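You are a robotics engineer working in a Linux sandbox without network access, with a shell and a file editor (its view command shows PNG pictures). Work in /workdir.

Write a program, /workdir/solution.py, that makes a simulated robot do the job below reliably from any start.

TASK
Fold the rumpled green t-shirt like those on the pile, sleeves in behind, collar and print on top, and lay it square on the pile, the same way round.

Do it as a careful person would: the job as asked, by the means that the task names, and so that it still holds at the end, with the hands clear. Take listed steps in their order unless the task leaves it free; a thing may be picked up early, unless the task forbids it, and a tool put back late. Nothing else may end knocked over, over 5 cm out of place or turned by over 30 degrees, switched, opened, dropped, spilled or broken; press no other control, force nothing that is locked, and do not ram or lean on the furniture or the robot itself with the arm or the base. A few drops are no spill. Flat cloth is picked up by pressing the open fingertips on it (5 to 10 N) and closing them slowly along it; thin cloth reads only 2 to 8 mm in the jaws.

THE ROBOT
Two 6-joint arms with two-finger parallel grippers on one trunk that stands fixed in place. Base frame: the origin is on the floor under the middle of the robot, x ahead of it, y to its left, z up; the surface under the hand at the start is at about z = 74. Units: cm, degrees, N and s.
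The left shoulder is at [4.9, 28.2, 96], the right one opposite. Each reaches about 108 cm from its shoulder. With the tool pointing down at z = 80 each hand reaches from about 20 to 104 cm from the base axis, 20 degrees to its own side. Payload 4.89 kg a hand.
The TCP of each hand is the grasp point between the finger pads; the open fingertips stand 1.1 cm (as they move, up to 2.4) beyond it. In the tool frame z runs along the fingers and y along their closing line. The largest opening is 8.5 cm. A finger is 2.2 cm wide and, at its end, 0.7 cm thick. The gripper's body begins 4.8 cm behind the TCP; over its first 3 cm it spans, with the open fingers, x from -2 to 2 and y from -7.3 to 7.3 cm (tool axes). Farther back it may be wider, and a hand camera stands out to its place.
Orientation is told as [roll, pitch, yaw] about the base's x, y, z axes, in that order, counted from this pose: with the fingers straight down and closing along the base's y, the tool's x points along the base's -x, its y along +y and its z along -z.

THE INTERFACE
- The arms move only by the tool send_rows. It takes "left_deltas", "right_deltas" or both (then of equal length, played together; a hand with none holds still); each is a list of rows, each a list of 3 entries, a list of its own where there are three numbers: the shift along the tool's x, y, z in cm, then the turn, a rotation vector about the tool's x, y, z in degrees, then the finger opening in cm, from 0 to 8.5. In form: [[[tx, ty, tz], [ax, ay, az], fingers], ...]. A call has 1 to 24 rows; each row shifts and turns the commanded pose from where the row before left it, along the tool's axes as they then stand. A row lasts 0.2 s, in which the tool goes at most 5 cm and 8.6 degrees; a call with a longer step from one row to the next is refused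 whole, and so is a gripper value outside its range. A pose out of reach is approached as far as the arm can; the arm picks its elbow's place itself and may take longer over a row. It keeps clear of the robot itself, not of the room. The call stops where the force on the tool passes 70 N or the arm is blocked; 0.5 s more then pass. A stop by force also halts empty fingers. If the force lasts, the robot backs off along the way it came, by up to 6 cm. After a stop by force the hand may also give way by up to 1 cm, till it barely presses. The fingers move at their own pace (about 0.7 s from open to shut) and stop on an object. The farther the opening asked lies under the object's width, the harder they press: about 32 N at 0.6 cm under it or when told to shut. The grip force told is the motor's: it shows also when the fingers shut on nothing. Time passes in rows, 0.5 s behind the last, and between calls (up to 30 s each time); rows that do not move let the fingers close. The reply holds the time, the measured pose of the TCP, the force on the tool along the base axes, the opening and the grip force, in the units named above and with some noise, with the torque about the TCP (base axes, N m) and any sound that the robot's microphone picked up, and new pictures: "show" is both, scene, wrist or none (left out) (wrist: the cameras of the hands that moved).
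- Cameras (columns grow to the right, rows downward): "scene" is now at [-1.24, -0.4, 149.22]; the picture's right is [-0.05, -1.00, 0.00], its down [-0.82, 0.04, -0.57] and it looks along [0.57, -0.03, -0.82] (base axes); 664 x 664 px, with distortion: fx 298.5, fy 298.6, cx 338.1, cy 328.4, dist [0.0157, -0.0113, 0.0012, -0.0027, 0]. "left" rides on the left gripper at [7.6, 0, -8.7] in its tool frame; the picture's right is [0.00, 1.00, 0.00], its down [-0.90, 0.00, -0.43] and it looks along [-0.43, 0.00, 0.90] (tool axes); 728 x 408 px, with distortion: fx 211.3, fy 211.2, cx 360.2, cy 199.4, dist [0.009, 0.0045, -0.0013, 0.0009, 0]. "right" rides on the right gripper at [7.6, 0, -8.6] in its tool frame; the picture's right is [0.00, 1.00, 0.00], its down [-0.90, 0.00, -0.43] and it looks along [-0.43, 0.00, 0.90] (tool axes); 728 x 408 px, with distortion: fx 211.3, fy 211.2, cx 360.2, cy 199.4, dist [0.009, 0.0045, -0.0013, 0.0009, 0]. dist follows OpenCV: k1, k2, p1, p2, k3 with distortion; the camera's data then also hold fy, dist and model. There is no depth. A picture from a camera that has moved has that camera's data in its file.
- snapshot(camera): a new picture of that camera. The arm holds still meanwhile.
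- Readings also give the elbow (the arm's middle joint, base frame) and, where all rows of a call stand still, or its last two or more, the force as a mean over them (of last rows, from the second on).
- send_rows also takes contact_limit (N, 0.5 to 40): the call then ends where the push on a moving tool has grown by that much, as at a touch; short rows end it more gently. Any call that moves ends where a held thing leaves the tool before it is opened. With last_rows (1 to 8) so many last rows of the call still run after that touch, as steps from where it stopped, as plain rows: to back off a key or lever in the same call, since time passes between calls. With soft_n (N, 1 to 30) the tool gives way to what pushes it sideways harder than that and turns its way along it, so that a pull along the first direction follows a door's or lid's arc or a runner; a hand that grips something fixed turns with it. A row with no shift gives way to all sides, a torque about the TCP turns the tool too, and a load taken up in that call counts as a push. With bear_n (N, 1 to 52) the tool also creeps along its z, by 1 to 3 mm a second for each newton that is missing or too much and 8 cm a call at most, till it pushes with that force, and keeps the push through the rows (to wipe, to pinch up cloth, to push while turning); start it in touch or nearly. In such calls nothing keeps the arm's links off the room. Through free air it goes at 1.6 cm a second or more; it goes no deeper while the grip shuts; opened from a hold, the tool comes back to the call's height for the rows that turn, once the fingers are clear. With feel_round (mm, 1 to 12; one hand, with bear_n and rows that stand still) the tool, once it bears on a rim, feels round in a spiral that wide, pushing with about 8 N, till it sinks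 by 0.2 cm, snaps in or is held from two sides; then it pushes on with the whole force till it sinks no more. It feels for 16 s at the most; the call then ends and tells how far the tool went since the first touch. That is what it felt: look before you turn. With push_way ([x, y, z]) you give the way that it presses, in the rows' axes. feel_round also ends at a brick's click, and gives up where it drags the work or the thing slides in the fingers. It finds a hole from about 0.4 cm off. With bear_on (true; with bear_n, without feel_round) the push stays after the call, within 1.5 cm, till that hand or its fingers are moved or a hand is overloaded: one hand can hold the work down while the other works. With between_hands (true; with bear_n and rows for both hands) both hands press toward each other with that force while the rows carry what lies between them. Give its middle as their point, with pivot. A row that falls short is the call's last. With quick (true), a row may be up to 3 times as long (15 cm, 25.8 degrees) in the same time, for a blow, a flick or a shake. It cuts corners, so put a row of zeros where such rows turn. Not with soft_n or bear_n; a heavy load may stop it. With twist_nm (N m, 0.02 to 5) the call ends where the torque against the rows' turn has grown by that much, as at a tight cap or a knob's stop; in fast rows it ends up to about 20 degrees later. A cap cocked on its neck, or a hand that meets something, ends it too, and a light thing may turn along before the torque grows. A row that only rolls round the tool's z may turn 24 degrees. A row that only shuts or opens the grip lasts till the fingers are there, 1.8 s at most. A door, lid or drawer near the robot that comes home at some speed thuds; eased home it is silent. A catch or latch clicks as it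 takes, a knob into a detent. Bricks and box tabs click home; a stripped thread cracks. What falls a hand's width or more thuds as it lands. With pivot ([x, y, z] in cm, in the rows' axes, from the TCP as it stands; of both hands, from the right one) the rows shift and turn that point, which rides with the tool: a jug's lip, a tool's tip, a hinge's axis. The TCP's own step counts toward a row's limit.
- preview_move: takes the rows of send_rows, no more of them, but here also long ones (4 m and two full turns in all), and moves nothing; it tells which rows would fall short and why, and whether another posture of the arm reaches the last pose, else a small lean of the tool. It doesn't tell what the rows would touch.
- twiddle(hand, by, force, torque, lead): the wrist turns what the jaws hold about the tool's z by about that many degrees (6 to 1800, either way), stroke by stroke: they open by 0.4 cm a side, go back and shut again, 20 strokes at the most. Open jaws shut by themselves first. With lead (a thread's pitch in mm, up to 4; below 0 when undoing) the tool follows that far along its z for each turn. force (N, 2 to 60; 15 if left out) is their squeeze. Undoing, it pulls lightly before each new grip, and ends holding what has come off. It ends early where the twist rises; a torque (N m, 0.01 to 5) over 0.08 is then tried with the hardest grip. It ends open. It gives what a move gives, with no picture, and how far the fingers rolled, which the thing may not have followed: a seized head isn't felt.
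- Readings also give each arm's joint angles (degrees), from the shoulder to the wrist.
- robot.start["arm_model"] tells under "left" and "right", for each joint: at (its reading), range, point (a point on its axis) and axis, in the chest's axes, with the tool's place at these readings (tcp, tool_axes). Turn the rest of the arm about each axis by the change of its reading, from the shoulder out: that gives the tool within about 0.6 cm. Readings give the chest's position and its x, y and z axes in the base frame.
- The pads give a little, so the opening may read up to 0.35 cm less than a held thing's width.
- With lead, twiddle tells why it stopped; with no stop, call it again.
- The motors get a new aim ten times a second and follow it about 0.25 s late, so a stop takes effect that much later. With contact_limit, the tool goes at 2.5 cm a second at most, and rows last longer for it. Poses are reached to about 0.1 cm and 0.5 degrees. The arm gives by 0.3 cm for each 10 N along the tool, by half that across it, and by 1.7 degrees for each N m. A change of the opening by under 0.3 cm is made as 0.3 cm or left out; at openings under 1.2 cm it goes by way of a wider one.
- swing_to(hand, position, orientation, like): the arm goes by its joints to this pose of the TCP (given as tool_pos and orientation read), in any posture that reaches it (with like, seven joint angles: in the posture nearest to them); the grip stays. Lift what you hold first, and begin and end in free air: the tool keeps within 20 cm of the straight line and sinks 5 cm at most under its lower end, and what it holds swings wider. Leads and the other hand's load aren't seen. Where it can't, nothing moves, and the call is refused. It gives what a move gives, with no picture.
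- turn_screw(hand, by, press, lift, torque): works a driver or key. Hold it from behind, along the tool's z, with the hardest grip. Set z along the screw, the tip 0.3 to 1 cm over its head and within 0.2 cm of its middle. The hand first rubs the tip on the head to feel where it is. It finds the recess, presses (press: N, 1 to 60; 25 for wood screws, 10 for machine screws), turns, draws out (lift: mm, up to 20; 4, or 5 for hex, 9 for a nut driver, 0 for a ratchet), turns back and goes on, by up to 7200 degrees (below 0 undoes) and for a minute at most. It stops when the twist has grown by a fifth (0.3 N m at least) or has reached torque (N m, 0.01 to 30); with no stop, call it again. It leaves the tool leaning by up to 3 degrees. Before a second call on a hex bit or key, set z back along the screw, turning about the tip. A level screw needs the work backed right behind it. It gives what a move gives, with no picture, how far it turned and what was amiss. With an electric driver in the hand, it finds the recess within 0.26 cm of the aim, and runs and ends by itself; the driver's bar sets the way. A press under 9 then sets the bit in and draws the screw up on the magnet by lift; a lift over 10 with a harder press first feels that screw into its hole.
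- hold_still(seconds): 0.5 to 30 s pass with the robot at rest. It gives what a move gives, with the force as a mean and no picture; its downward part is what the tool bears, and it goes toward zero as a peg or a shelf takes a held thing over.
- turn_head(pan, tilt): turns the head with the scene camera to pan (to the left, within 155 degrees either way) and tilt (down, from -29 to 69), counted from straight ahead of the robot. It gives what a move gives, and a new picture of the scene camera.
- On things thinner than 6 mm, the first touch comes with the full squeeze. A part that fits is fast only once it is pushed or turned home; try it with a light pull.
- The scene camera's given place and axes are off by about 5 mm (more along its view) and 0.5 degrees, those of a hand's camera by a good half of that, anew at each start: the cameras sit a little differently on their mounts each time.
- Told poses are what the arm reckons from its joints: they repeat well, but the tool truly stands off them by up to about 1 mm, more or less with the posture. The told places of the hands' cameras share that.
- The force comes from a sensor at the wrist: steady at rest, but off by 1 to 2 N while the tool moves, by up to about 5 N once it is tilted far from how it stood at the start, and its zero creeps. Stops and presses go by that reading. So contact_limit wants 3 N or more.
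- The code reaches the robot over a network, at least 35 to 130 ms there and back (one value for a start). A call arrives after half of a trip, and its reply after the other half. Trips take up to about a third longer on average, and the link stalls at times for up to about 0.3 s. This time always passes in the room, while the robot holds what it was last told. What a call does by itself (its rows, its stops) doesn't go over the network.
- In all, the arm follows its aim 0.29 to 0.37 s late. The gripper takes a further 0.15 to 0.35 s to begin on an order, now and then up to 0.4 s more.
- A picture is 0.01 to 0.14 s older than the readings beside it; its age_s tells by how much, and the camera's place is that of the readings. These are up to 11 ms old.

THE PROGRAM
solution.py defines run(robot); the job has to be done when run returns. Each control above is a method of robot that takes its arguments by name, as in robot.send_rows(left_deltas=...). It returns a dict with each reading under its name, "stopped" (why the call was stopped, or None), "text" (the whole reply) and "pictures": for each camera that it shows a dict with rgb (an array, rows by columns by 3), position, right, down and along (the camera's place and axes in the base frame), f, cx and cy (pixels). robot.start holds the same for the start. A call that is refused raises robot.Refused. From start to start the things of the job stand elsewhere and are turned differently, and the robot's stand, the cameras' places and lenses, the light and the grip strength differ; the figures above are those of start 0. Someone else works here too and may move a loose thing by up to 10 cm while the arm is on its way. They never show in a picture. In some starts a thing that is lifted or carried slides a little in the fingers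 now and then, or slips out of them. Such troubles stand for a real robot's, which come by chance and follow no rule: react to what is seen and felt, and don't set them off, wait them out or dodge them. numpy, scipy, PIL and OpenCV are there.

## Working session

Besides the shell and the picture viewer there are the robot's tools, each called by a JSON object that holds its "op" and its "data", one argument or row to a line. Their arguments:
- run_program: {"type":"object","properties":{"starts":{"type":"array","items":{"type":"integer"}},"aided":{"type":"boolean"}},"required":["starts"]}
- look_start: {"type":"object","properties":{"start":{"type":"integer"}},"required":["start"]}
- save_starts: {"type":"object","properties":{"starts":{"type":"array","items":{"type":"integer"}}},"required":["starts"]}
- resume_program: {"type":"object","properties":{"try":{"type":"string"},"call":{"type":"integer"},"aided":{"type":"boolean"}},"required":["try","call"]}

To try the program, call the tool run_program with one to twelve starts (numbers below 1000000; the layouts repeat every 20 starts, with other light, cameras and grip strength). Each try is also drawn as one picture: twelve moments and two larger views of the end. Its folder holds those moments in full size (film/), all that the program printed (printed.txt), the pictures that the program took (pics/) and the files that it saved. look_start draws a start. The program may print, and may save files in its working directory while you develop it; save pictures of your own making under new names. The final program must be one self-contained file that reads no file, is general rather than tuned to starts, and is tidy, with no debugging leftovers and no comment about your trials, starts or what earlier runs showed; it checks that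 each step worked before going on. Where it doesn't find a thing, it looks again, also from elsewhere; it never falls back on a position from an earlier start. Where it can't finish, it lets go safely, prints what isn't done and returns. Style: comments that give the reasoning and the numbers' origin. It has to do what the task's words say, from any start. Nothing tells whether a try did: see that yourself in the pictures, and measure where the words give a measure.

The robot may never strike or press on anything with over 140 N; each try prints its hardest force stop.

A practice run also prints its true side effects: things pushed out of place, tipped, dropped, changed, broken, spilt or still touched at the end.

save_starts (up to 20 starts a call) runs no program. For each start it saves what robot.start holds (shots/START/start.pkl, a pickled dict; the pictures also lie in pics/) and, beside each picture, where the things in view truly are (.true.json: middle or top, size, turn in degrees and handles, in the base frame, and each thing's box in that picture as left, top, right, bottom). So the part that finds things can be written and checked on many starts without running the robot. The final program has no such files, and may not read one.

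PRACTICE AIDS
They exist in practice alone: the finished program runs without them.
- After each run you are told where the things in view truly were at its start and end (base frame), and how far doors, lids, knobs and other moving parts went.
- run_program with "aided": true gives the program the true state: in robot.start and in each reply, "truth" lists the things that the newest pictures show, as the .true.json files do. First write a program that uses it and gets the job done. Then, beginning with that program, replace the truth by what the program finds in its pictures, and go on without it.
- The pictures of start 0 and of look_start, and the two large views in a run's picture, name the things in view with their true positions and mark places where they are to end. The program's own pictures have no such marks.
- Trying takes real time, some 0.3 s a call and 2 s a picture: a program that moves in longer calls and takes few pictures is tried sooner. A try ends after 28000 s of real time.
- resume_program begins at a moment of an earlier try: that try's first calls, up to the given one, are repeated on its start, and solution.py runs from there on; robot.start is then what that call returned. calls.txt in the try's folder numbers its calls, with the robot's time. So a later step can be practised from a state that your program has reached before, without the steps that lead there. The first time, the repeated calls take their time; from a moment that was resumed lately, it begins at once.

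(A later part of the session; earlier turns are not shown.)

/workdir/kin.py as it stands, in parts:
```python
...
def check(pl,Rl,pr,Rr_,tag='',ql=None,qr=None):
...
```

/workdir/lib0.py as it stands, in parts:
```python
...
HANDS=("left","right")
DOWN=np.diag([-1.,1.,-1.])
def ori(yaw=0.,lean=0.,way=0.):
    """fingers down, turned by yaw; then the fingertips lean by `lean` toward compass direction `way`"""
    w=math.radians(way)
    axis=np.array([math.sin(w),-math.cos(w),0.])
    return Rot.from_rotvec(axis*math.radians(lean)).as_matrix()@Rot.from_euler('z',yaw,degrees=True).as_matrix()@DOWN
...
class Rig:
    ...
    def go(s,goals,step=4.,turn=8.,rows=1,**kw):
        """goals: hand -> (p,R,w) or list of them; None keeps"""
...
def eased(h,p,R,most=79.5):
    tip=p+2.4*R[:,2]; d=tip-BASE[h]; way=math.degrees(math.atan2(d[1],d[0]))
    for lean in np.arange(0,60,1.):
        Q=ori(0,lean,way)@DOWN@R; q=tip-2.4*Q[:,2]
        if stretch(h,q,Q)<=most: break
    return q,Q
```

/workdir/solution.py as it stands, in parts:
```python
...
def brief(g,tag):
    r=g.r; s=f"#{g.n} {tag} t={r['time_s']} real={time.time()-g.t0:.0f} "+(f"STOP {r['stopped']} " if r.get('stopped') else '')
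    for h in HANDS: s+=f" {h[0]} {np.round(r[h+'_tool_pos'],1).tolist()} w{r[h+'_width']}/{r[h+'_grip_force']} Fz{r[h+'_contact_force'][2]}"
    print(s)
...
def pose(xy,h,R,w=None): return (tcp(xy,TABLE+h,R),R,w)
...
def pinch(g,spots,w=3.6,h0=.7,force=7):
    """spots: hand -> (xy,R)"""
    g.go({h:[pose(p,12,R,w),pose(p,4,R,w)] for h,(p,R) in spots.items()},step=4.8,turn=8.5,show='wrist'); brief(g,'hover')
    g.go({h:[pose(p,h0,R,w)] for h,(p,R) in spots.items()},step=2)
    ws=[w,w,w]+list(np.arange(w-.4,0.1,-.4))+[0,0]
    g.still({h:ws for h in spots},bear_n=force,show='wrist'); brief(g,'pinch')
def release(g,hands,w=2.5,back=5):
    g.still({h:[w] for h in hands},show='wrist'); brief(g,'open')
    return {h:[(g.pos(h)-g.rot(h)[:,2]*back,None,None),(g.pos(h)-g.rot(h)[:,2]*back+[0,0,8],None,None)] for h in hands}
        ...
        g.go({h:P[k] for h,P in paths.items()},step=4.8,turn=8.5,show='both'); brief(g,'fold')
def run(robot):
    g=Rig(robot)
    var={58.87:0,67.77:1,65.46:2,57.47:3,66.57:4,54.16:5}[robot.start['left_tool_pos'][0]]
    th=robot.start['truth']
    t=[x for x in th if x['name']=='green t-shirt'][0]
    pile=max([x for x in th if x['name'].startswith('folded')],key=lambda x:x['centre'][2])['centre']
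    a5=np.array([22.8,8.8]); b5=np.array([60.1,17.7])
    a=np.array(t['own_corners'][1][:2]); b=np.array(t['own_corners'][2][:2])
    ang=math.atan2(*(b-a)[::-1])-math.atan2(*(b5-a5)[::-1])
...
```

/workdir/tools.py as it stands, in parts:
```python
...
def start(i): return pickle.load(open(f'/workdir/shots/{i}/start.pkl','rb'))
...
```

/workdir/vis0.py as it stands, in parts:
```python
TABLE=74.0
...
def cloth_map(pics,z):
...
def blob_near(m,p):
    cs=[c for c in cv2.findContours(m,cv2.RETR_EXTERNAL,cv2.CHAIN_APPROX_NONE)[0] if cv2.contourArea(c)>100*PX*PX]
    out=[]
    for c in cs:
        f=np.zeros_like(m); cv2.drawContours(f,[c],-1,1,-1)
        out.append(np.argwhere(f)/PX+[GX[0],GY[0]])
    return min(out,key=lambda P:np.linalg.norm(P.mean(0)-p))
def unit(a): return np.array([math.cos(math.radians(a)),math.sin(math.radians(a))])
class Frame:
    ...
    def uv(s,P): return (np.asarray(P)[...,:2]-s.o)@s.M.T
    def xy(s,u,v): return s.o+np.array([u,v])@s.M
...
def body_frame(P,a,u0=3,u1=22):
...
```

View /workdir/v/s.png

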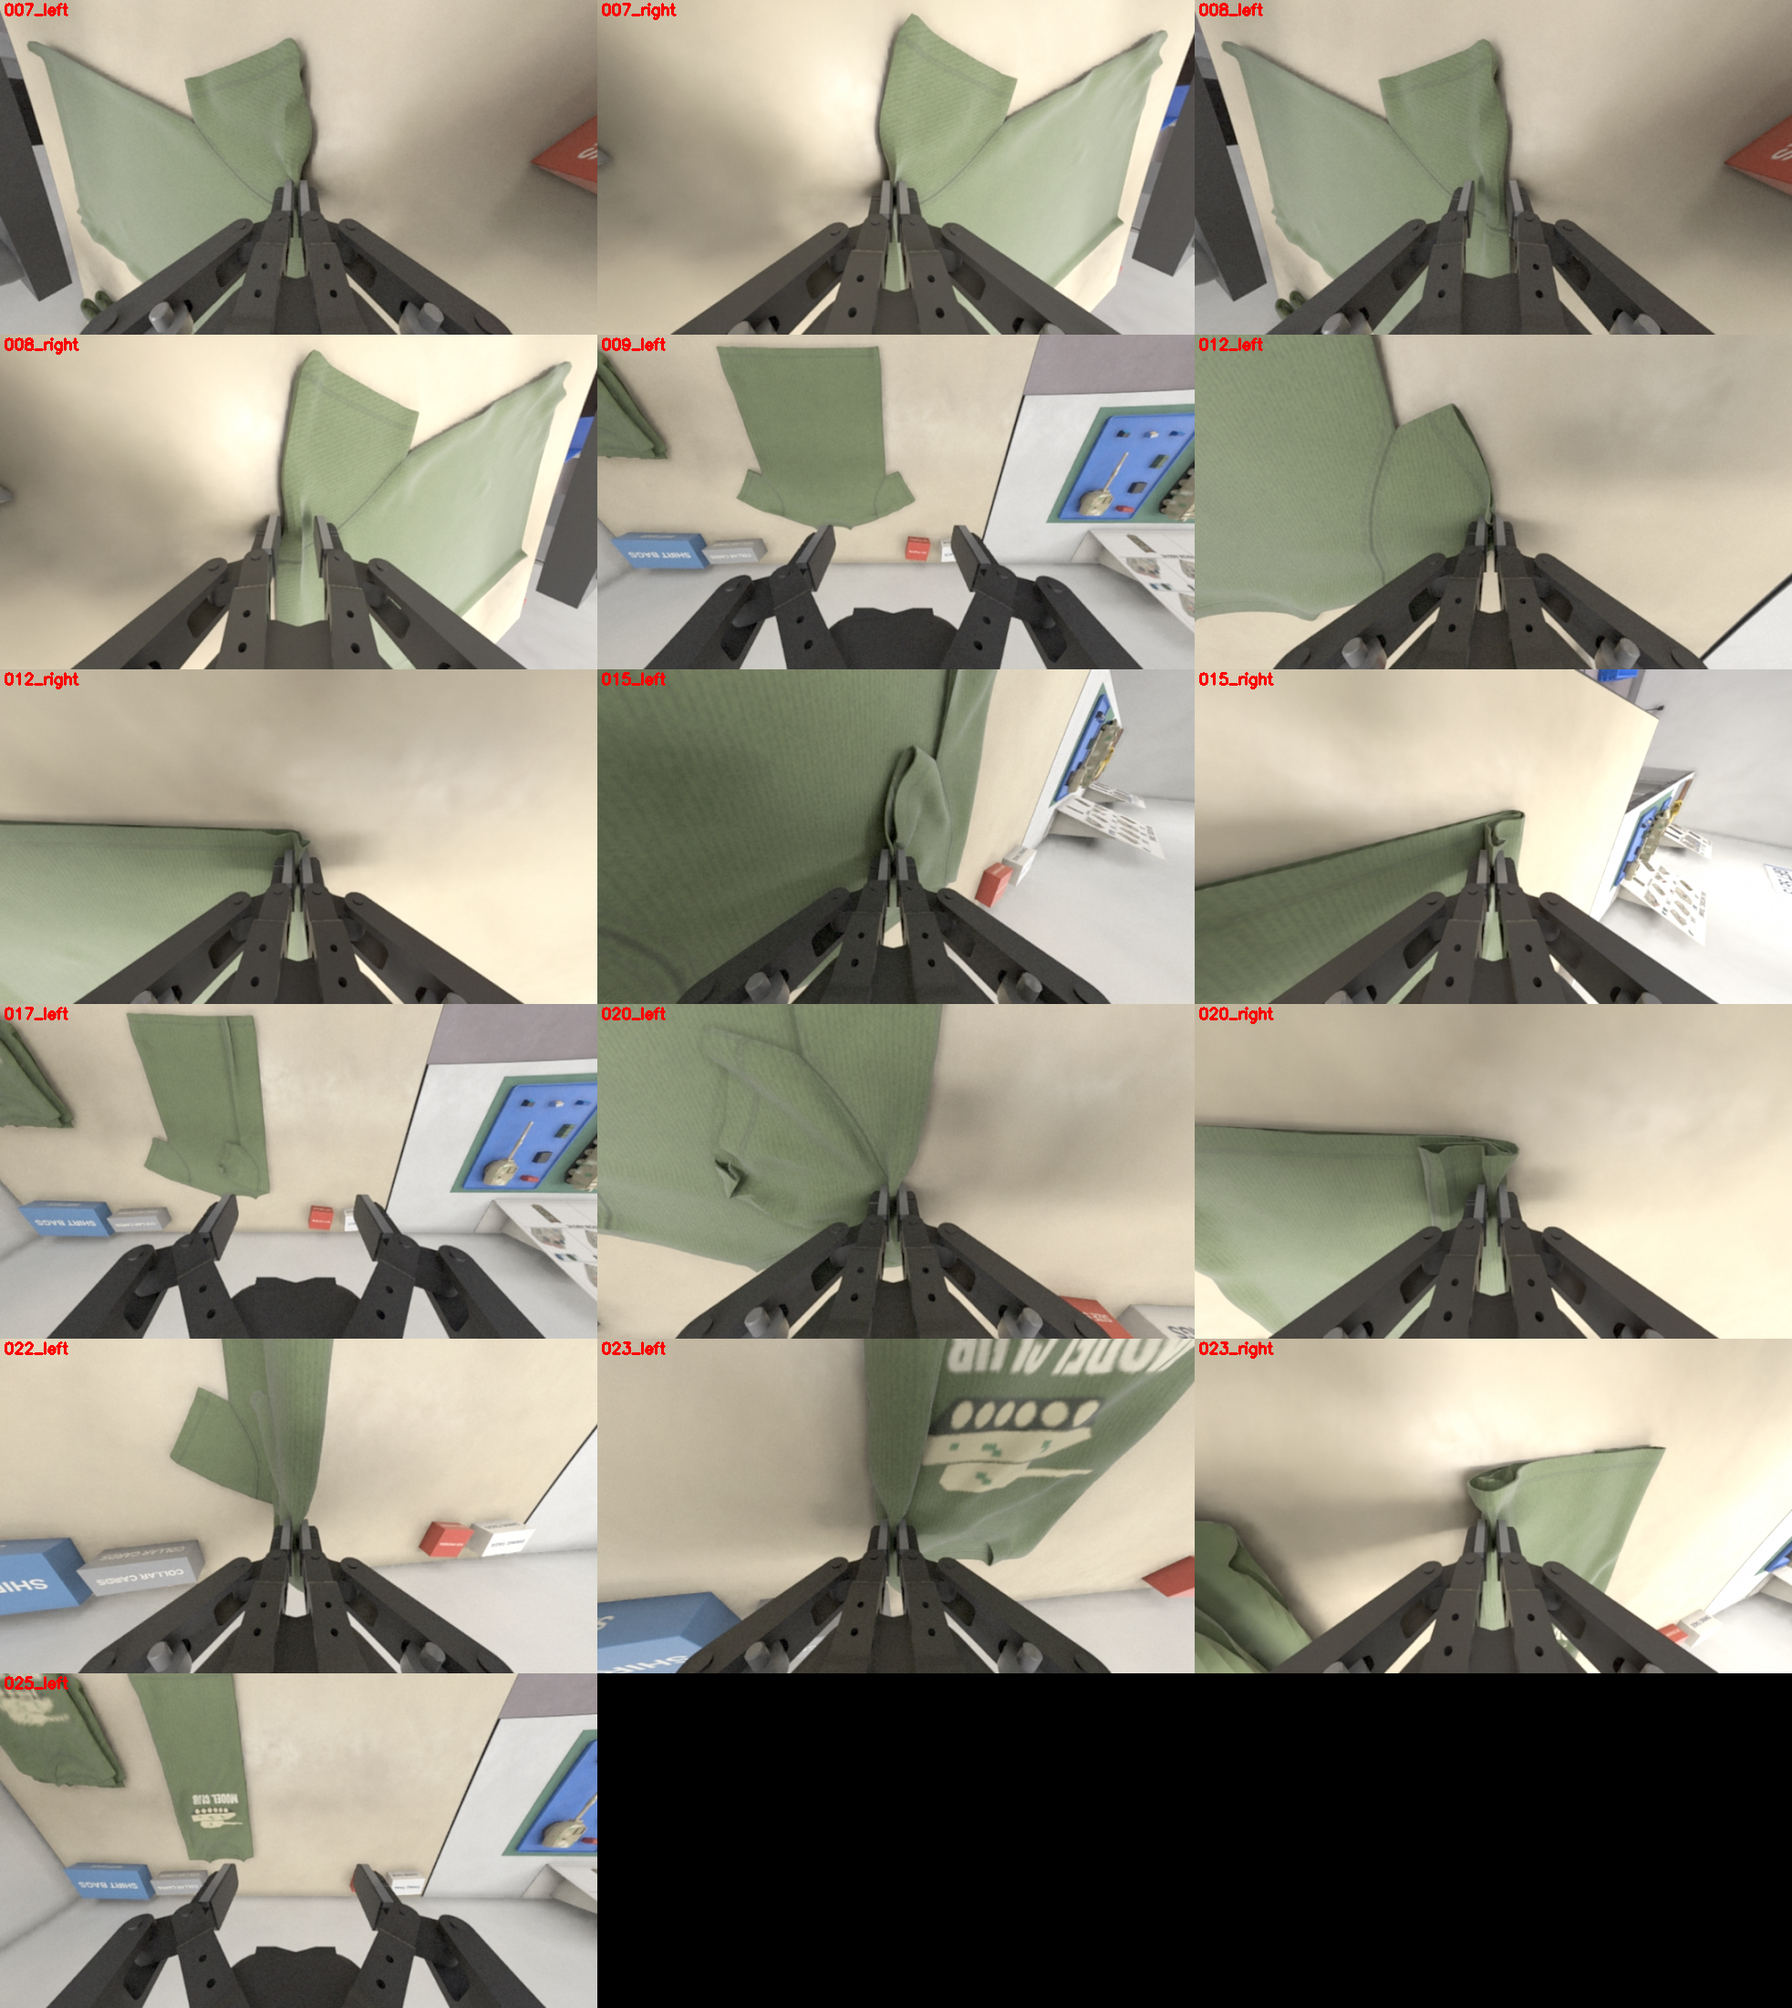

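```bash
cd /workdir; python3 - <<'E'
s=open('e.py').read()
open('h0.py','w').write(s[:s.index('def run(robot)')])
E
cat > e.py <<'E'
def run(robot):
    g=Rig(robot)
    pile=np.array([48.4,-42.8]); top=4.1
    P=blob_near(cloth_map(robot.start['pictures'],TABLE+.6),(60,-10))
    F,W=body_frame(P,0,3,40); q=F.uv(P); Ln=q[:,0].max()
    print(F.o,F.a,W,Ln)
    u0=Ln-24.5; hf=W/2-1.5
    pinch(g,{'left':(F.xy(u0,hf),ori(F.a-90)),'right':(F.xy(u0,-hf),ori(F.a-90))},h0=1.)
    def both(c,h,fw=0,side=0,a=0):
        c=np.array(c); R=lambda s: ori(0,fw,a)@DOWN@ori(a-90,s,a-90)
        return {'left':pose(c+hf*unit(a+90),h,R(side)),'right':pose(c-hf*unit(a+90),h,R(side/2))}
    def seq(*ps): return {h:[p[h] for p in ps] for h in HANDS}
    c=F.xy(u0,0)
    g.go(seq(both(c,5,a=F.a)),step=2,show='both'); brief(g,'up')
    g.go(seq(both(c,31,a=F.a)),step=3,show='both'); brief(g,'lift')
    g.go(seq(both(pile+[15,0],31,30,20)),step=3,show='both'); brief(g,'over')
    g.go(seq(both(pile+[15,0],top+21,30,20),both(pile+[10,0],top+20,30,20),both(pile+[1,0],top+12,30,10)),step=2.5,show='both'); brief(g,'half')
    g.go(seq(both(pile+[-7,0],top+4,35,0),both(pile+[-10.3,0],top+1.3,35,0)),step=2,show='both'); brief(g,'down')
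    pre=release(g,HANDS)
    r=g.go({'left':pre['left']+[([50,-5,112],ori(0),8.5)],'right':pre['right']+[([50,-42,108],ori(0),8.5)]},show='both'); brief(g,'end')
    g.go({'right':([62,-30,92],ori(0,30,-60),8.5)},show='wrist')
E
cat lib0.py vis0.py h0.py e.py > solution.py; python3 - <<'E'
from kin import *
from lib0 import *
for px,py in ((48.4,-42.8),(43.4,-47.8),(58.4,-47.8)):
  for dx,z,fw,side in ((15,107,30,20),(1,92,30,10),(-10.3,81,35,0),(-15,93,35,0)):
    R=lambda s: ori(0,fw,0)@DOWN@ori(-90,s,-90)
    a=eased('left',np.array([px+dx-1,py+9,z]),R(side)); b=eased('right',np.array([px+dx-1,py-9,z]),R(side/2))
    check(*a,*b,f'{px} {dx} {np.round(a[1][:,2],2)}')
E
```

```text
48.4 15 [ 0.47 -0.34 -0.81] err 0.0 0.0 elb 43 116 q5 96 87 q6 -51 69 gap 6.0 grip/cam ymin -61.1 w1 low 90 sh
48.4 1 [ 0.49 -0.17 -0.85] err 0.0 0.0 elb 65 148 q5 109 76 q6 -40 55 gap 5.2 w3/cam ymin -59.1 w1 low 90 sh
48.4 -10.3 [ 0.57  0.   -0.82] err 0.0 10.4 elb 70 164 q5 122 57 q6 -27 21 gap -4.6 w3/up ymin -62.8 w3 low 87 w3
48.4 -15 [ 0.57  0.   -0.82] err 0.0 0.0 elb 69 156 q5 123 55 q6 -23 -7 gap -3.6 grip/up ymin -55.9 w3 low 90 sh
43.4 15 [ 0.47 -0.34 -0.81] err 0.0 0.0 elb 36 121 q5 99 82 q6 -46 61 gap 6.0 grip/cam ymin -63.6 w1 low 90 sh
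43.4 1 [ 0.49 -0.17 -0.85] err 0.0 0.0 elb 58 151 q5 111 69 q6 -35 41 gap 3.2 w2/up ymin -59.9 w3 low 90 sh
43.4 -10.3 [ 0.57  0.   -0.82] err 0.0 8.6 elb 60 164 q5 123 55 q6 -22 -6 gap -7.1 w3/up ymin -66.0 w3 low 87 w3
43.4 -15 [ 0.57  0.   -0.82] err 0.0 0.0 elb 57 152 q5 124 59 q6 -18 -32 gap -7.4 fore/fore ymin -60.9 w3 low 90 sh
58.4 15 [ 0.63 -0.53 -0.57] err 0.0 0.0 elb 27 100 q5 93 87 q6 -51 69 gap 8.3 grip/cam ymin -66.0 w1 low 90 sh
58.4 1 [ 0.49 -0.17 -0.85] err 0.0 0.0 elb 36 132 q5 107 77 q6 -44 59 gap 5.2 w3/cam ymin -65.1 w1 low 90 sh
58.4 -10.3 [ 0.57  0.   -0.82] err 0.0 0.0 elb 48 154 q5 121 62 q6 -33 41 gap -0.1 w2/sh ymin -61.7 w1 low 87 w3
58.4 -15 [ 0.57  0.   -0.82] err 0.0 0.0 elb 48 153 q5 121 59 q6 -29 32 gap -1.3 w2/up ymin -60.9 w3 low 90 sh
```

```bash
cd /workdir; python3 - <<'E'
from kin import *
from lib0 import *
for px,py in ((43.4,-37.8),(43.4,-47.8),(58.4,-47.8)):
  for dx,z,fw,side,s2 in ((-10.3,81.5,0,15,0),(-10.3,81.5,0,30,15),(-10.3,81.5,15,20,10),(-10.3,81.5,15,30,20),(-10.3,81.5,15,30,0),(-10.3,81.5,25,30,0),(-14,88,10,30,10)):
    R=lambda s: ori(0,fw,0)@DOWN@ori(-90,s,-90)
    a=eased('left',np.array([px+dx,py+9,z]),R(side)); b=eased('right',np.array([px+dx,py-9,z]),R(s2))
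    check(*a,*b,f'{px} {py} {fw} {side} {s2} {np.round(a[1][:2,2],2)}')
E
```

```text
43.4 -37.8 0 15 0 [ 0.   -0.26] err 0.0 0.0 elb 87 156 q5 82 90 q6 -33 51 gap 6.9 w3/cam ymin -55.6 w1 low 87 cam
43.4 -37.8 0 30 15 [ 0.  -0.5] err 0.0 0.0 elb 97 158 q5 73 103 q6 -33 63 gap 6.5 grip/cam ymin -52.9 w1 low 84 cam
43.4 -37.8 15 20 10 [ 0.24 -0.34] err 0.0 5.8 elb 94 164 q5 92 88 q6 -34 50 gap 4.4 w3/sh ymin -52.9 w1 low 86 cam
43.4 -37.8 15 30 20 [ 0.22 -0.5 ] err 0.0 5.8 elb 100 164 q5 85 100 q6 -35 61 gap 7.4 w3/sh ymin -52.1 w1 low 84 cam
43.4 -37.8 15 30 0 [ 0.22 -0.5 ] err 0.0 3.3 elb 100 164 q5 85 78 q6 -35 39 gap 5.7 w3/sh ymin -53.1 w1 low 84 cam
43.4 -37.8 25 30 0 [ 0.37 -0.5 ] err 0.0 10.2 elb 101 164 q5 94 67 q6 -38 27 gap 5.1 elb/elb ymin -54.6 w3 low 84 cam
43.4 -37.8 10 30 10 [ 0.15 -0.5 ] err 0.0 0.0 elb 100 161 q5 83 90 q6 -32 45 gap 1.2 grip/sh ymin -49.6 w1 low 90 sh
43.4 -47.8 0 15 0 [ 0.   -0.26] err 0.0 0.0 elb 66 152 q5 83 90 q6 -29 36 gap 4.3 w2/sh ymin -61.0 w1 low 87 cam
43.4 -47.8 0 30 15 [ 0.  -0.5] err 0.0 0.0 elb 78 157 q5 75 100 q6 -28 43 gap 5.7 w3/sh ymin -58.6 fing low 84 cam
43.4 -47.8 15 20 10 [ 0.24 -0.34] err 0.0 1.0 elb 74 164 q5 94 82 q6 -30 31 gap -0.9 w3/sh ymin -59.4 w3 low 86 cam
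43.4 -47.8 15 30 20 [ 0.22 -0.5 ] err 0.0 4.4 elb 80 164 q5 88 90 q6 -32 38 gap 0.6 w3/sh ymin -61.7 fing low 84 cam
43.4 -47.8 15 30 0 [ 0.22 -0.5 ] err 0.0 0.0 elb 80 161 q5 88 76 q6 -32 24 gap 0.2 w3/sh ymin -60.9 w3 low 84 cam
43.4 -47.8 25 30 0 [ 0.37 -0.5 ] err 0.0 2.6 elb 82 164 q5 96 66 q6 -35 13 gap -0.1 w3/sh ymin -62.6 w3 low 84 cam
43.4 -47.8 10 30 10 [ 0.15 -0.5 ] err 0.0 0.0 elb 81 159 q5 85 85 q6 -28 25 gap -3.9 grip/sh ymin -58.8 w3 low 90 sh
58.4 -47.8 0 15 0 [ 0.   -0.26] err 0.0 0.0 elb 47 131 q5 81 90 q6 -38 53 gap 6.9 w3/cam ymin -66.3 w1 low 87 cam
58.4 -47.8 0 30 15 [ 0.  -0.5] err 0.0 0.0 elb 61 134 q5 71 103 q6 -37 60 gap 6.5 grip/cam ymin -62.1 w1 low 84 cam
58.4 -47.8 15 20 10 [ 0.24 -0.34] err 0.0 0.0 elb 60 143 q5 90 89 q6 -39 54 gap 6.0 grip/cam ymin -62.2 w1 low 86 cam
58.4 -47.8 15 30 20 [ 0.22 -0.5 ] err 0.0 0.0 elb 67 144 q5 82 99 q6 -40 59 gap 5.8 fing/cam ymin -59.9 w1 low 84 cam
58.4 -47.8 15 30 0 [ 0.22 -0.5 ] err 0.0 0.0 elb 67 141 q5 82 80 q6 -40 48 gap 9.2 grip/cam ymin -64.7 w1 low 84 cam
58.4 -47.8 25 30 0 [ 0.37 -0.5 ] err 0.0 0.0 elb 69 147 q5 90 72 q6 -43 45 gap 9.1 grip/cam ymin -63.5 w1 low 84 cam
58.4 -47.8 10 30 10 [ 0.15 -0.5 ] err 0.0 0.0 elb 68 142 q5 80 92 q6 -37 52 gap 7.3 grip/cam ymin -61.6 w1 low 90 sh
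```

```bash
cd /workdir; python3 - <<'E'
s=open('e.py').read()
s=s.replace("both(pile+[1,0],top+12,30,10)","both(pile+[1,0],top+12,15,20)").replace("both(pile+[-7,0],top+4,35,0),both(pile+[-10.3,0],top+1.3,35,0)","both(pile+[-7,0],top+4,5,20),both(pile+[-10.8,0],top+1.0,0,20)")
open('e.py','w').write(s)
E
cat lib0.py vis0.py h0.py e.py > solution.py
```

```text
(no output)
```

{"op": "resume_program", "data": {
  "try": "004_start3",
  "call": 22,
  "aided": true
}}

```text
start 3: the program ran to its end; ended at 112 s after 11 calls; force stops 0; side effects: none; picture: runs/005_start3/film.png
truly, at the start (base frame, cm): green t-shirt middle [56.3, 0.7, 74.9], its own corners (two of the hem, then the upper outer ends) [[47.2, -7.4, 74.2], [34.2, 10.4, 74.3], [69.6, 25.0, 74.2], [53.5, -20.1, 74.1]], the middle of its top edge [75.8, -3.4, 74.2], 68% lying open; folded green t-shirt middle [48.4, -42.8, 77.1], turned -89.0 degrees; folded green t-shirt middle [49.2, -42.3, 75.0], turned -91.0 degrees; box of shirt bags middle [91.4, -48.5, 76.0], turned -92.0 degrees; box of collar cards middle [91.4, -25.5, 76.5], turned -87.0 degrees
truly, at the end (base frame, cm): green t-shirt middle [48.1, -43.9, 78.5], its own corners (two of the hem, then the upper outer ends) [[60.4, -38.4, 78.6], [55.9, -53.8, 76.4], [54.1, -55.2, 74.7], [54.0, -41.2, 78.7]], the middle of its top edge [60.5, -40.8, 78.8], 34% lying open; folded green t-shirt middle [48.2, -42.8, 77.1], turned -89.0 degrees; folded green t-shirt middle [49.0, -42.3, 75.0], turned -91.0 degrees; box of collar cards middle [91.4, -25.5, 76.5], turned -87.0 degrees; box of shirt bags middle [91.4, -48.5, 76.0], turned -92.0 degrees
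[ 36.36707312 -10.79648706] -0.4660299979064228 20.602572043343997 47.97605764072933
#1 hover t=82.5 real=4  l [59.8, -2.2, 80.3] w3.65/0.1 Fz0.3 r [59.9, -19.8, 80.4] w3.65/0.0 Fz0.6
#3 pinch t=90.7 real=54  l [60.0, -2.2, 76.8] w0.48/26.1 Fz6.7 r [59.8, -19.7, 76.9] w0.41/26.2 Fz6.3
#4 up t=92.2 real=81  l [59.9, -2.2, 81.0] w0.48/25.4 Fz-0.7 r [59.7, -19.8, 81.1] w0.36/26.3 Fz0.5
#5 lift t=94.9 real=119  l [60.0, -2.3, 107.3] w0.48/26.2 Fz-0.5 r [59.7, -19.8, 107.4] w0.36/26.3 Fz-0.3
#6 over t=98.0 real=184  l [62.3, -33.2, 107.0] w0.43/25.8 Fz-1.1 r [62.2, -51.2, 107.1] w0.36/26.0 Fz1.1
#7 half t=101.1 real=278  l [48.8, -33.1, 92.3] w0.43/25.9 Fz-0.4 r [48.8, -51.2, 92.5] w0.36/25.4 Fz1.5
#8 down t=103.8 real=357  l [37.6, -33.2, 81.5] w0.43/25.6 Fz2.9 r [37.6, -51.2, 81.5] w0.36/25.7 Fz4.6
#9 open t=105.3 real=381  l [37.6, -33.2, 81.4] w2.52/0.1 Fz0.2 r [37.6, -51.2, 81.4] w2.45/0.0 Fz1.3
#10 end t=109.5 real=405  l [50.0, -4.9, 111.9] w8.52/0.2 Fz0.0 r [50.0, -41.9, 108.0] w8.52/0.0 Fz0.5
```

```bash
cd /workdir; ls runs; ls runs/005*/pics | grep png | tr '\n' ' '
```

```text
002_start2
003_start2
003_start3
003_start7
004_start13
004_start16
004_start18
004_start2
004_start3
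004_start7
005_start3
032_left.png 032_right.png 032_scene.png 033_left.png 033_right.png 036_left.png 036_right.png 038_left.png 038_right.png 038_scene.png 039_left.png 039_right.png 039_scene.png 040_left.png 040_right.png 040_scene.png 041_left.png 041_right.png 041_scene.png 042_left.png 042_right.png 042_scene.png 043_left.png 043_right.png 044_left.png 044_right.png 044_scene.png 045_right.png 
```

```bash
cd /workdir && ls && ls runs && ls runs/005_start3 runs/005_start3/pics | head -80 && cat lib0.py vis0.py h0.py e.py
```

```text
e.py
h0.py
kin.py
lib0.py
mont.py
pics
runs
sheet.py
shots
solution.py
start0
t.py
tools.py
v
vis0.py
002_start2
003_start2
003_start3
003_start7
004_start13
004_start16
004_start18
004_start2
004_start3
004_start7
005_start3
runs/005_start3:
calls.txt
film
film.png
pics
printed.txt
solution.py

runs/005_start3/pics:
032_left.json
032_left.png
032_right.json
032_right.png
032_scene.json
032_scene.png
033_left.json
033_left.png
033_right.json
033_right.png
036_left.json
036_left.png
036_right.json
036_right.png
038_left.json
038_left.png
038_right.json
038_right.png
038_scene.json
038_scene.png
039_left.json
039_left.png
039_right.json
039_right.png
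039_scene.json
039_scene.png
040_left.json
040_left.png
040_right.json
040_right.png
040_scene.json
040_scene.png
041_left.json
041_left.png
041_right.json
041_right.png
041_scene.json
041_scene.png
042_left.json
042_left.png
042_right.json
042_right.png
042_scene.json
042_scene.png
043_left.json
043_left.png
043_right.json
043_right.png
044_left.json
044_left.png
044_right.json
044_right.png
044_scene.json
044_scene.png
045_right.json
045_right.png
import time, math
import numpy as np, cv2
from scipy.spatial.transform import Rotation as Rot, Slerp
HANDS=("left","right")
DOWN=np.diag([-1.,1.,-1.])
def ori(yaw=0.,lean=0.,way=0.):
    """fingers down, turned by yaw; then the fingertips lean by `lean` toward compass direction `way`"""
    w=math.radians(way)
    axis=np.array([math.sin(w),-math.cos(w),0.])
    return Rot.from_rotvec(axis*math.radians(lean)).as_matrix()@Rot.from_euler('z',yaw,degrees=True).as_matrix()@DOWN
def tip_ahead(w):
    s=(w/2-0.5)/5.7
    return 2.4-5.7*(1-math.sqrt(1-s*s))*0.93
class Rig:
    def __init__(s,robot):
        s.robot=robot; s.r=robot.start; s.n=0; s.t0=time.time()
        s.grip={h:(float(min(8.5,s.r[h+'_width'])) if s.r[h+'_grip_force']<1 else 0.) for h in HANDS}
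    def take(s,r):
        s.n+=1
        s.r={**s.r,**r}; return r
    def pos(s,h): return np.array(s.r[h+'_tool_pos'],float)
    def rot(s,h): return Rot.from_euler('xyz',s.r[h+'_orientation'],degrees=True).as_matrix()@DOWN
    def force(s,h): return np.array(s.r[h+'_contact_force'],float)
    def log(s,tag=''):
        r=s.r
        print(f"#{s.n} {tag} t={r['time_s']} real={time.time()-s.t0:.0f} stop={r.get('stopped')}")
        for h in HANDS: print('   ',h,r[h+'_tool_pos'],r[h+'_orientation'],'F',r[h+'_contact_force'],'w',r[h+'_width'],r[h+'_grip_force'])
        for t in r.get('truth',{}).get('things',[]) if isinstance(r.get('truth'),dict) else (r.get('truth') or []):
            if t['name']=='green t-shirt' and r.get('pictures'): print('    T',{k:v for k,v in t.items() if k not in('name','box')})
    def play(s,paths,show=None,**kw):
        """paths: hand -> list of (p,R,w), one for each row"""
        n=max(len(v) for v in paths.values())
        paths={h:list(v)+[v[-1]]*(n-len(v)) for h,v in paths.items()}
        cur={h:(s.pos(h),s.rot(h)) for h in paths}
        k=-(-n//24); cuts=[round(i*n/k) for i in range(k+1)]
        for a,b in zip(cuts,cuts[1:]):
            args={}
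            for h,v in paths.items():
                p,R=cur[h]; rows=[]
                for q,Q,w in v[a:b]:
                    rows.append([(R.T@(q-p)).tolist(),Rot.from_matrix(R.T@Q).as_rotvec(degrees=True).tolist(),float(w)])
                    p,R=q,Q
                cur[h]=(p,R); args[h+'_deltas']=rows; s.grip[h]=v[b-1][2]
            if show and b==n: args['show']=show
            r=s.take(s.robot.send_rows(**args,**kw))
            if r['stopped']: break
        return r
    def go(s,goals,step=4.,turn=8.,rows=1,**kw):
        """goals: hand -> (p,R,w) or list of them; None keeps"""
        goals={h:(g if isinstance(g,list) else [g]) for h,g in goals.items()}
        cur={h:(s.pos(h),s.rot(h),s.grip[h]) for h in goals}
        paths={h:[] for h in goals}
        for i in range(max(len(g) for g in goals.values())):
            nxt={}; n=rows
            for h,g in goals.items():
                g=g[min(i,len(g)-1)]
                nxt[h]=tuple(c if x is None else x for c,x in zip(cur[h],g))
                nxt[h]=(*eased(h,np.array(nxt[h][0],float),nxt[h][1]),nxt[h][2])
                n=max(n,math.ceil(np.linalg.norm(np.array(nxt[h][0])-cur[h][0])/step),math.ceil(np.degrees(Rot.from_matrix(cur[h][1].T@nxt[h][1]).magnitude())/turn))
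            for h in goals:
                (p,R,w),(q,Q,v)=cur[h],nxt[h]; q=np.array(q,float)
                rv=Rot.from_matrix(R.T@Q).as_rotvec()
                for j in range(1,n+1):
                    f=j/n; paths[h].append((p+(q-p)*f,R@Rot.from_rotvec(rv*f).as_matrix(),v))
                cur[h]=(q,Q,v)
        return s.play(paths,**kw)
    def still(s,widths,**kw):
        args={h+'_deltas':[[[0,0,0],[0,0,0],float(w)] for w in ws] for h,ws in widths.items()}
        for h,ws in widths.items(): s.grip[h]=ws[-1]
        return s.take(s.robot.send_rows(**args,**kw))
    def snap(s,cam='scene'):
        r=s.take(s.robot.snapshot(camera=cam)); return r['pictures'][cam]
BASE={'left':np.array([6.,42.,96.]),'right':np.array([6.,-42.,96.])}
def stretch(h,p,R):
    w=p-24.2*R[:,2]-BASE[h]; s=1 if h=='left' else -1
    rho=max(np.hypot(*w[:2]),14.)
    a=math.atan2(w[1],w[0])+s*math.asin(13.3/rho)
    out=np.array([math.cos(a),math.sin(a),0]); n=np.array([-out[1],out[0],0])
    e=np.cross(R[:,2],n); e/=np.linalg.norm(e)
    w=w-10*e
    return math.hypot(w@out,w[2])
def eased(h,p,R,most=79.5):
    tip=p+2.4*R[:,2]; d=tip-BASE[h]; way=math.degrees(math.atan2(d[1],d[0]))
    for lean in np.arange(0,60,1.):
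        Q=ori(0,lean,way)@DOWN@R; q=tip-2.4*Q[:,2]
        if stretch(h,q,Q)<=most: break
    return q,Q
TABLE=74.0
PX=5.0
GX,GY=(10.,115.),(-80.,70.)
def project(pic,P):
    d=np.asarray(P,float)-pic['position']
    z=d@pic['along']; ok=z>1e-3; z=np.where(ok,z,1.)
    x=d@pic['right']/z; y=d@pic['down']/z
    k1,k2,p1,p2,k3=pic.get('dist',np.zeros(5))
    r2=x*x+y*y; ok&=r2<5; s=1+r2*(k1+r2*(k2+r2*k3))
    u=pic['f']*(x*s+2*p1*x*y+p2*(r2+2*x*x))+pic['cx']
    v=pic.get('fy',pic['f'])*(y*s+p1*(r2+2*y*y)+2*p2*x*y)+pic['cy']
    return np.where(ok,u,-99.),np.where(ok,v,-99.)
def greenness(pic):
    im=cv2.GaussianBlur(pic['rgb'].astype(np.float32),(0,0),0.8)+6
    r,g,b=np.log(im).transpose(2,0,1)
    return np.minimum(2*g-r-b-0.27,2*(g-b-0.1))
def plan_view(pic,img,z):
    X,Y=np.meshgrid(np.arange(*GX,1/PX),np.arange(*GY,1/PX),indexing='ij')
    u,v=project(pic,np.dstack([X,Y,np.full_like(X,z)]))
    h,w=img.shape[:2]
    seen=(u>1)&(u<w-2)&(v>1)&(v<h-2)
    if h!=w: seen&=(v<222)|((v<315)&(np.abs(u-pic['cx'])<48))
    return cv2.remap(img,u.astype('f4'),v.astype('f4'),cv2.INTER_LINEAR),seen
def cloth_map(pics,z):
    score=None
    for h in HANDS:
        s,seen=plan_view(pics[h],greenness(pics[h]),z); s=np.where(seen,s,9.)
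        score=s if score is None else np.minimum(score,s)
    s,seen=plan_view(pics['scene'],greenness(pics['scene']),z)
    score=np.where(score>8,np.where(seen,s,-1),score)
    m=(cv2.GaussianBlur(score.astype('f4'),(0,0),1.)>0).astype('u1')
    return cv2.morphologyEx(m,cv2.MORPH_OPEN,np.ones((3,3),'u1'))
def blob_near(m,p):
    cs=[c for c in cv2.findContours(m,cv2.RETR_EXTERNAL,cv2.CHAIN_APPROX_NONE)[0] if cv2.contourArea(c)>100*PX*PX]
    out=[]
    for c in cs:
        f=np.zeros_like(m); cv2.drawContours(f,[c],-1,1,-1)
        out.append(np.argwhere(f)/PX+[GX[0],GY[0]])
    return min(out,key=lambda P:np.linalg.norm(P.mean(0)-p))
def unit(a): return np.array([math.cos(math.radians(a)),math.sin(math.radians(a))])
class Frame:
    def __init__(s,o,a): s.o=np.array(o,float); s.a=a; s.M=np.array([unit(a),unit(a+90)])
    def uv(s,P): return (np.asarray(P)[...,:2]-s.o)@s.M.T
    def xy(s,u,v): return s.o+np.array([u,v])@s.M
def sides(P,F,u0,u1):
    q=F.uv(P); us=np.arange(u0,u1,1.); lo=[];hi=[]
    for u in us:
        v=q[np.abs(q[:,0]-u)<.3,1]; lo.append(v.min()); hi.append(v.max())
    return us,np.array(lo),np.array(hi)
def body_frame(P,a,u0=3,u1=22):
    F=Frame(P.mean(0),a)
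    for _ in range(3):
        q=F.uv(P); h=np.percentile(q[:,0],.5)
        us,lo,hi=sides(P,F,h+u0,h+u1)
        k,c=np.polyfit(us,(lo+hi)/2,1)
        mid=np.abs(q[:,1]-(k*h+c))<5
        h=np.percentile(q[mid,0],.2)
        F=Frame(F.xy(h,k*h+c),F.a+math.degrees(math.atan(k)))
    return F,float(np.median(hi-lo))
def brief(g,tag):
    r=g.r; s=f"#{g.n} {tag} t={r['time_s']} real={time.time()-g.t0:.0f} "+(f"STOP {r['stopped']} " if r.get('stopped') else '')
    for h in HANDS: s+=f" {h[0]} {np.round(r[h+'_tool_pos'],1).tolist()} w{r[h+'_width']}/{r[h+'_grip_force']} Fz{r[h+'_contact_force'][2]}"
    print(s)
def tcp(xy,z,R,w=0.): return np.array([xy[0],xy[1],z])-R[:,2]*tip_ahead(w)
def pose(xy,h,R,w=None): return (tcp(xy,TABLE+h,R),R,w)
def survey(g,c,z=.3,dy=20,pre=None):
    goals={h:(pre[h] if pre and h in pre else [])+[([min(c[0],66),c[1]+s*dy,114],ori(0),8.5)] for h,s in zip(HANDS,(1,-1))}
    r=g.go(goals,step=4.8,turn=8.5,show='both'); brief(g,'survey')
    t=[x for x in r['truth'] if x['name']=='green t-shirt']; print('   T',t[0]['own_corners'],t[0]['neck'],t[0]['top_z'],t[0]['lies_open'])
    return cloth_map(r['pictures'],TABLE+z)
def pinch(g,spots,w=3.6,h0=.7,force=7):
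    """spots: hand -> (xy,R)"""
    g.go({h:[pose(p,12,R,w),pose(p,4,R,w)] for h,(p,R) in spots.items()},step=4.8,turn=8.5,show='wrist'); brief(g,'hover')
    g.go({h:[pose(p,h0,R,w)] for h,(p,R) in spots.items()},step=2)
    ws=[w,w,w]+list(np.arange(w-.4,0.1,-.4))+[0,0]
    g.still({h:ws for h in spots},bear_n=force,show='wrist'); brief(g,'pinch')
def release(g,hands,w=2.5,back=5):
    g.still({h:[w] for h in hands},show='wrist'); brief(g,'open')
    return {h:[(g.pos(h)-g.rot(h)[:,2]*back,None,None),(g.pos(h)-g.rot(h)[:,2]*back+[0,0,8],None,None)] for h in hands}
def fold(g,F,jobs,line,lean=40,n=8,end_h=1.5,loss=1.2,bulge=.15):
    """jobs: hand -> (u, v_tip, v_anchor); line: hand -> v of the fold"""
    paths={}
    for h,(u,v,va) in jobs.items():
        R0=g.rot(h); s=np.sign(va-line); d=abs(va-line); P=[]
        for i in range(1,2*n+1):
            t=i/(2*n); th=math.pi*t
            tri=(1-2*t,1-abs(1-2*t)); arc=(math.cos(th),math.sin(th))
            x=d*(tri[0]*(1-bulge)+arc[0]*bulge); z=d*(tri[1]*(1-bulge)+arc[1]*bulge)
            x+=(abs(v-line)-d)*max(0,1-3*t)+loss*t; z=max(z,0)+end_h*t
            if i==2*n: z=end_h
            L=lean*min(1,max(0,(t-.3)/.5))
            R=ori(0,L,F.a+90*s)@DOWN.T@R0
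            P.append(pose(F.xy(u,line+s*x),z+.3,R,0.))
        paths[h]=P
    for k in (slice(0,n),slice(n,None)):
        g.go({h:P[k] for h,P in paths.items()},step=4.8,turn=8.5,show='both'); brief(g,'fold')
def run(robot):
    g=Rig(robot)
    pile=np.array([48.4,-42.8]); top=4.1
    P=blob_near(cloth_map(robot.start['pictures'],TABLE+.6),(60,-10))
    F,W=body_frame(P,0,3,40); q=F.uv(P); Ln=q[:,0].max()
    print(F.o,F.a,W,Ln)
    u0=Ln-24.5; hf=W/2-1.5
    pinch(g,{'left':(F.xy(u0,hf),ori(F.a-90)),'right':(F.xy(u0,-hf),ori(F.a-90))},h0=1.)
    def both(c,h,fw=0,side=0,a=0):
        c=np.array(c); R=lambda s: ori(0,fw,a)@DOWN@ori(a-90,s,a-90)
        return {'left':pose(c+hf*unit(a+90),h,R(side)),'right':pose(c-hf*unit(a+90),h,R(side/2))}
    def seq(*ps): return {h:[p[h] for p in ps] for h in HANDS}
    c=F.xy(u0,0)
    g.go(seq(both(c,5,a=F.a)),step=2,show='both'); brief(g,'up')
    g.go(seq(both(c,31,a=F.a)),step=3,show='both'); brief(g,'lift')
    g.go(seq(both(pile+[15,0],31,30,20)),step=3,show='both'); brief(g,'over')
    g.go(seq(both(pile+[15,0],top+21,30,20),both(pile+[10,0],top+20,30,20),both(pile+[1,0],top+12,15,20)),step=2.5,show='both'); brief(g,'half')
    g.go(seq(both(pile+[-7,0],top+4,5,20),both(pile+[-10.8,0],top+1.0,0,20)),step=2,show='both'); brief(g,'down')
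    pre=release(g,HANDS)
    r=g.go({'left':pre['left']+[([50,-5,112],ori(0),8.5)],'right':pre['right']+[([50,-42,108],ori(0),8.5)]},show='both'); brief(g,'end')
    g.go({'right':([62,-30,92],ori(0,30,-60),8.5)},show='wrist')
```

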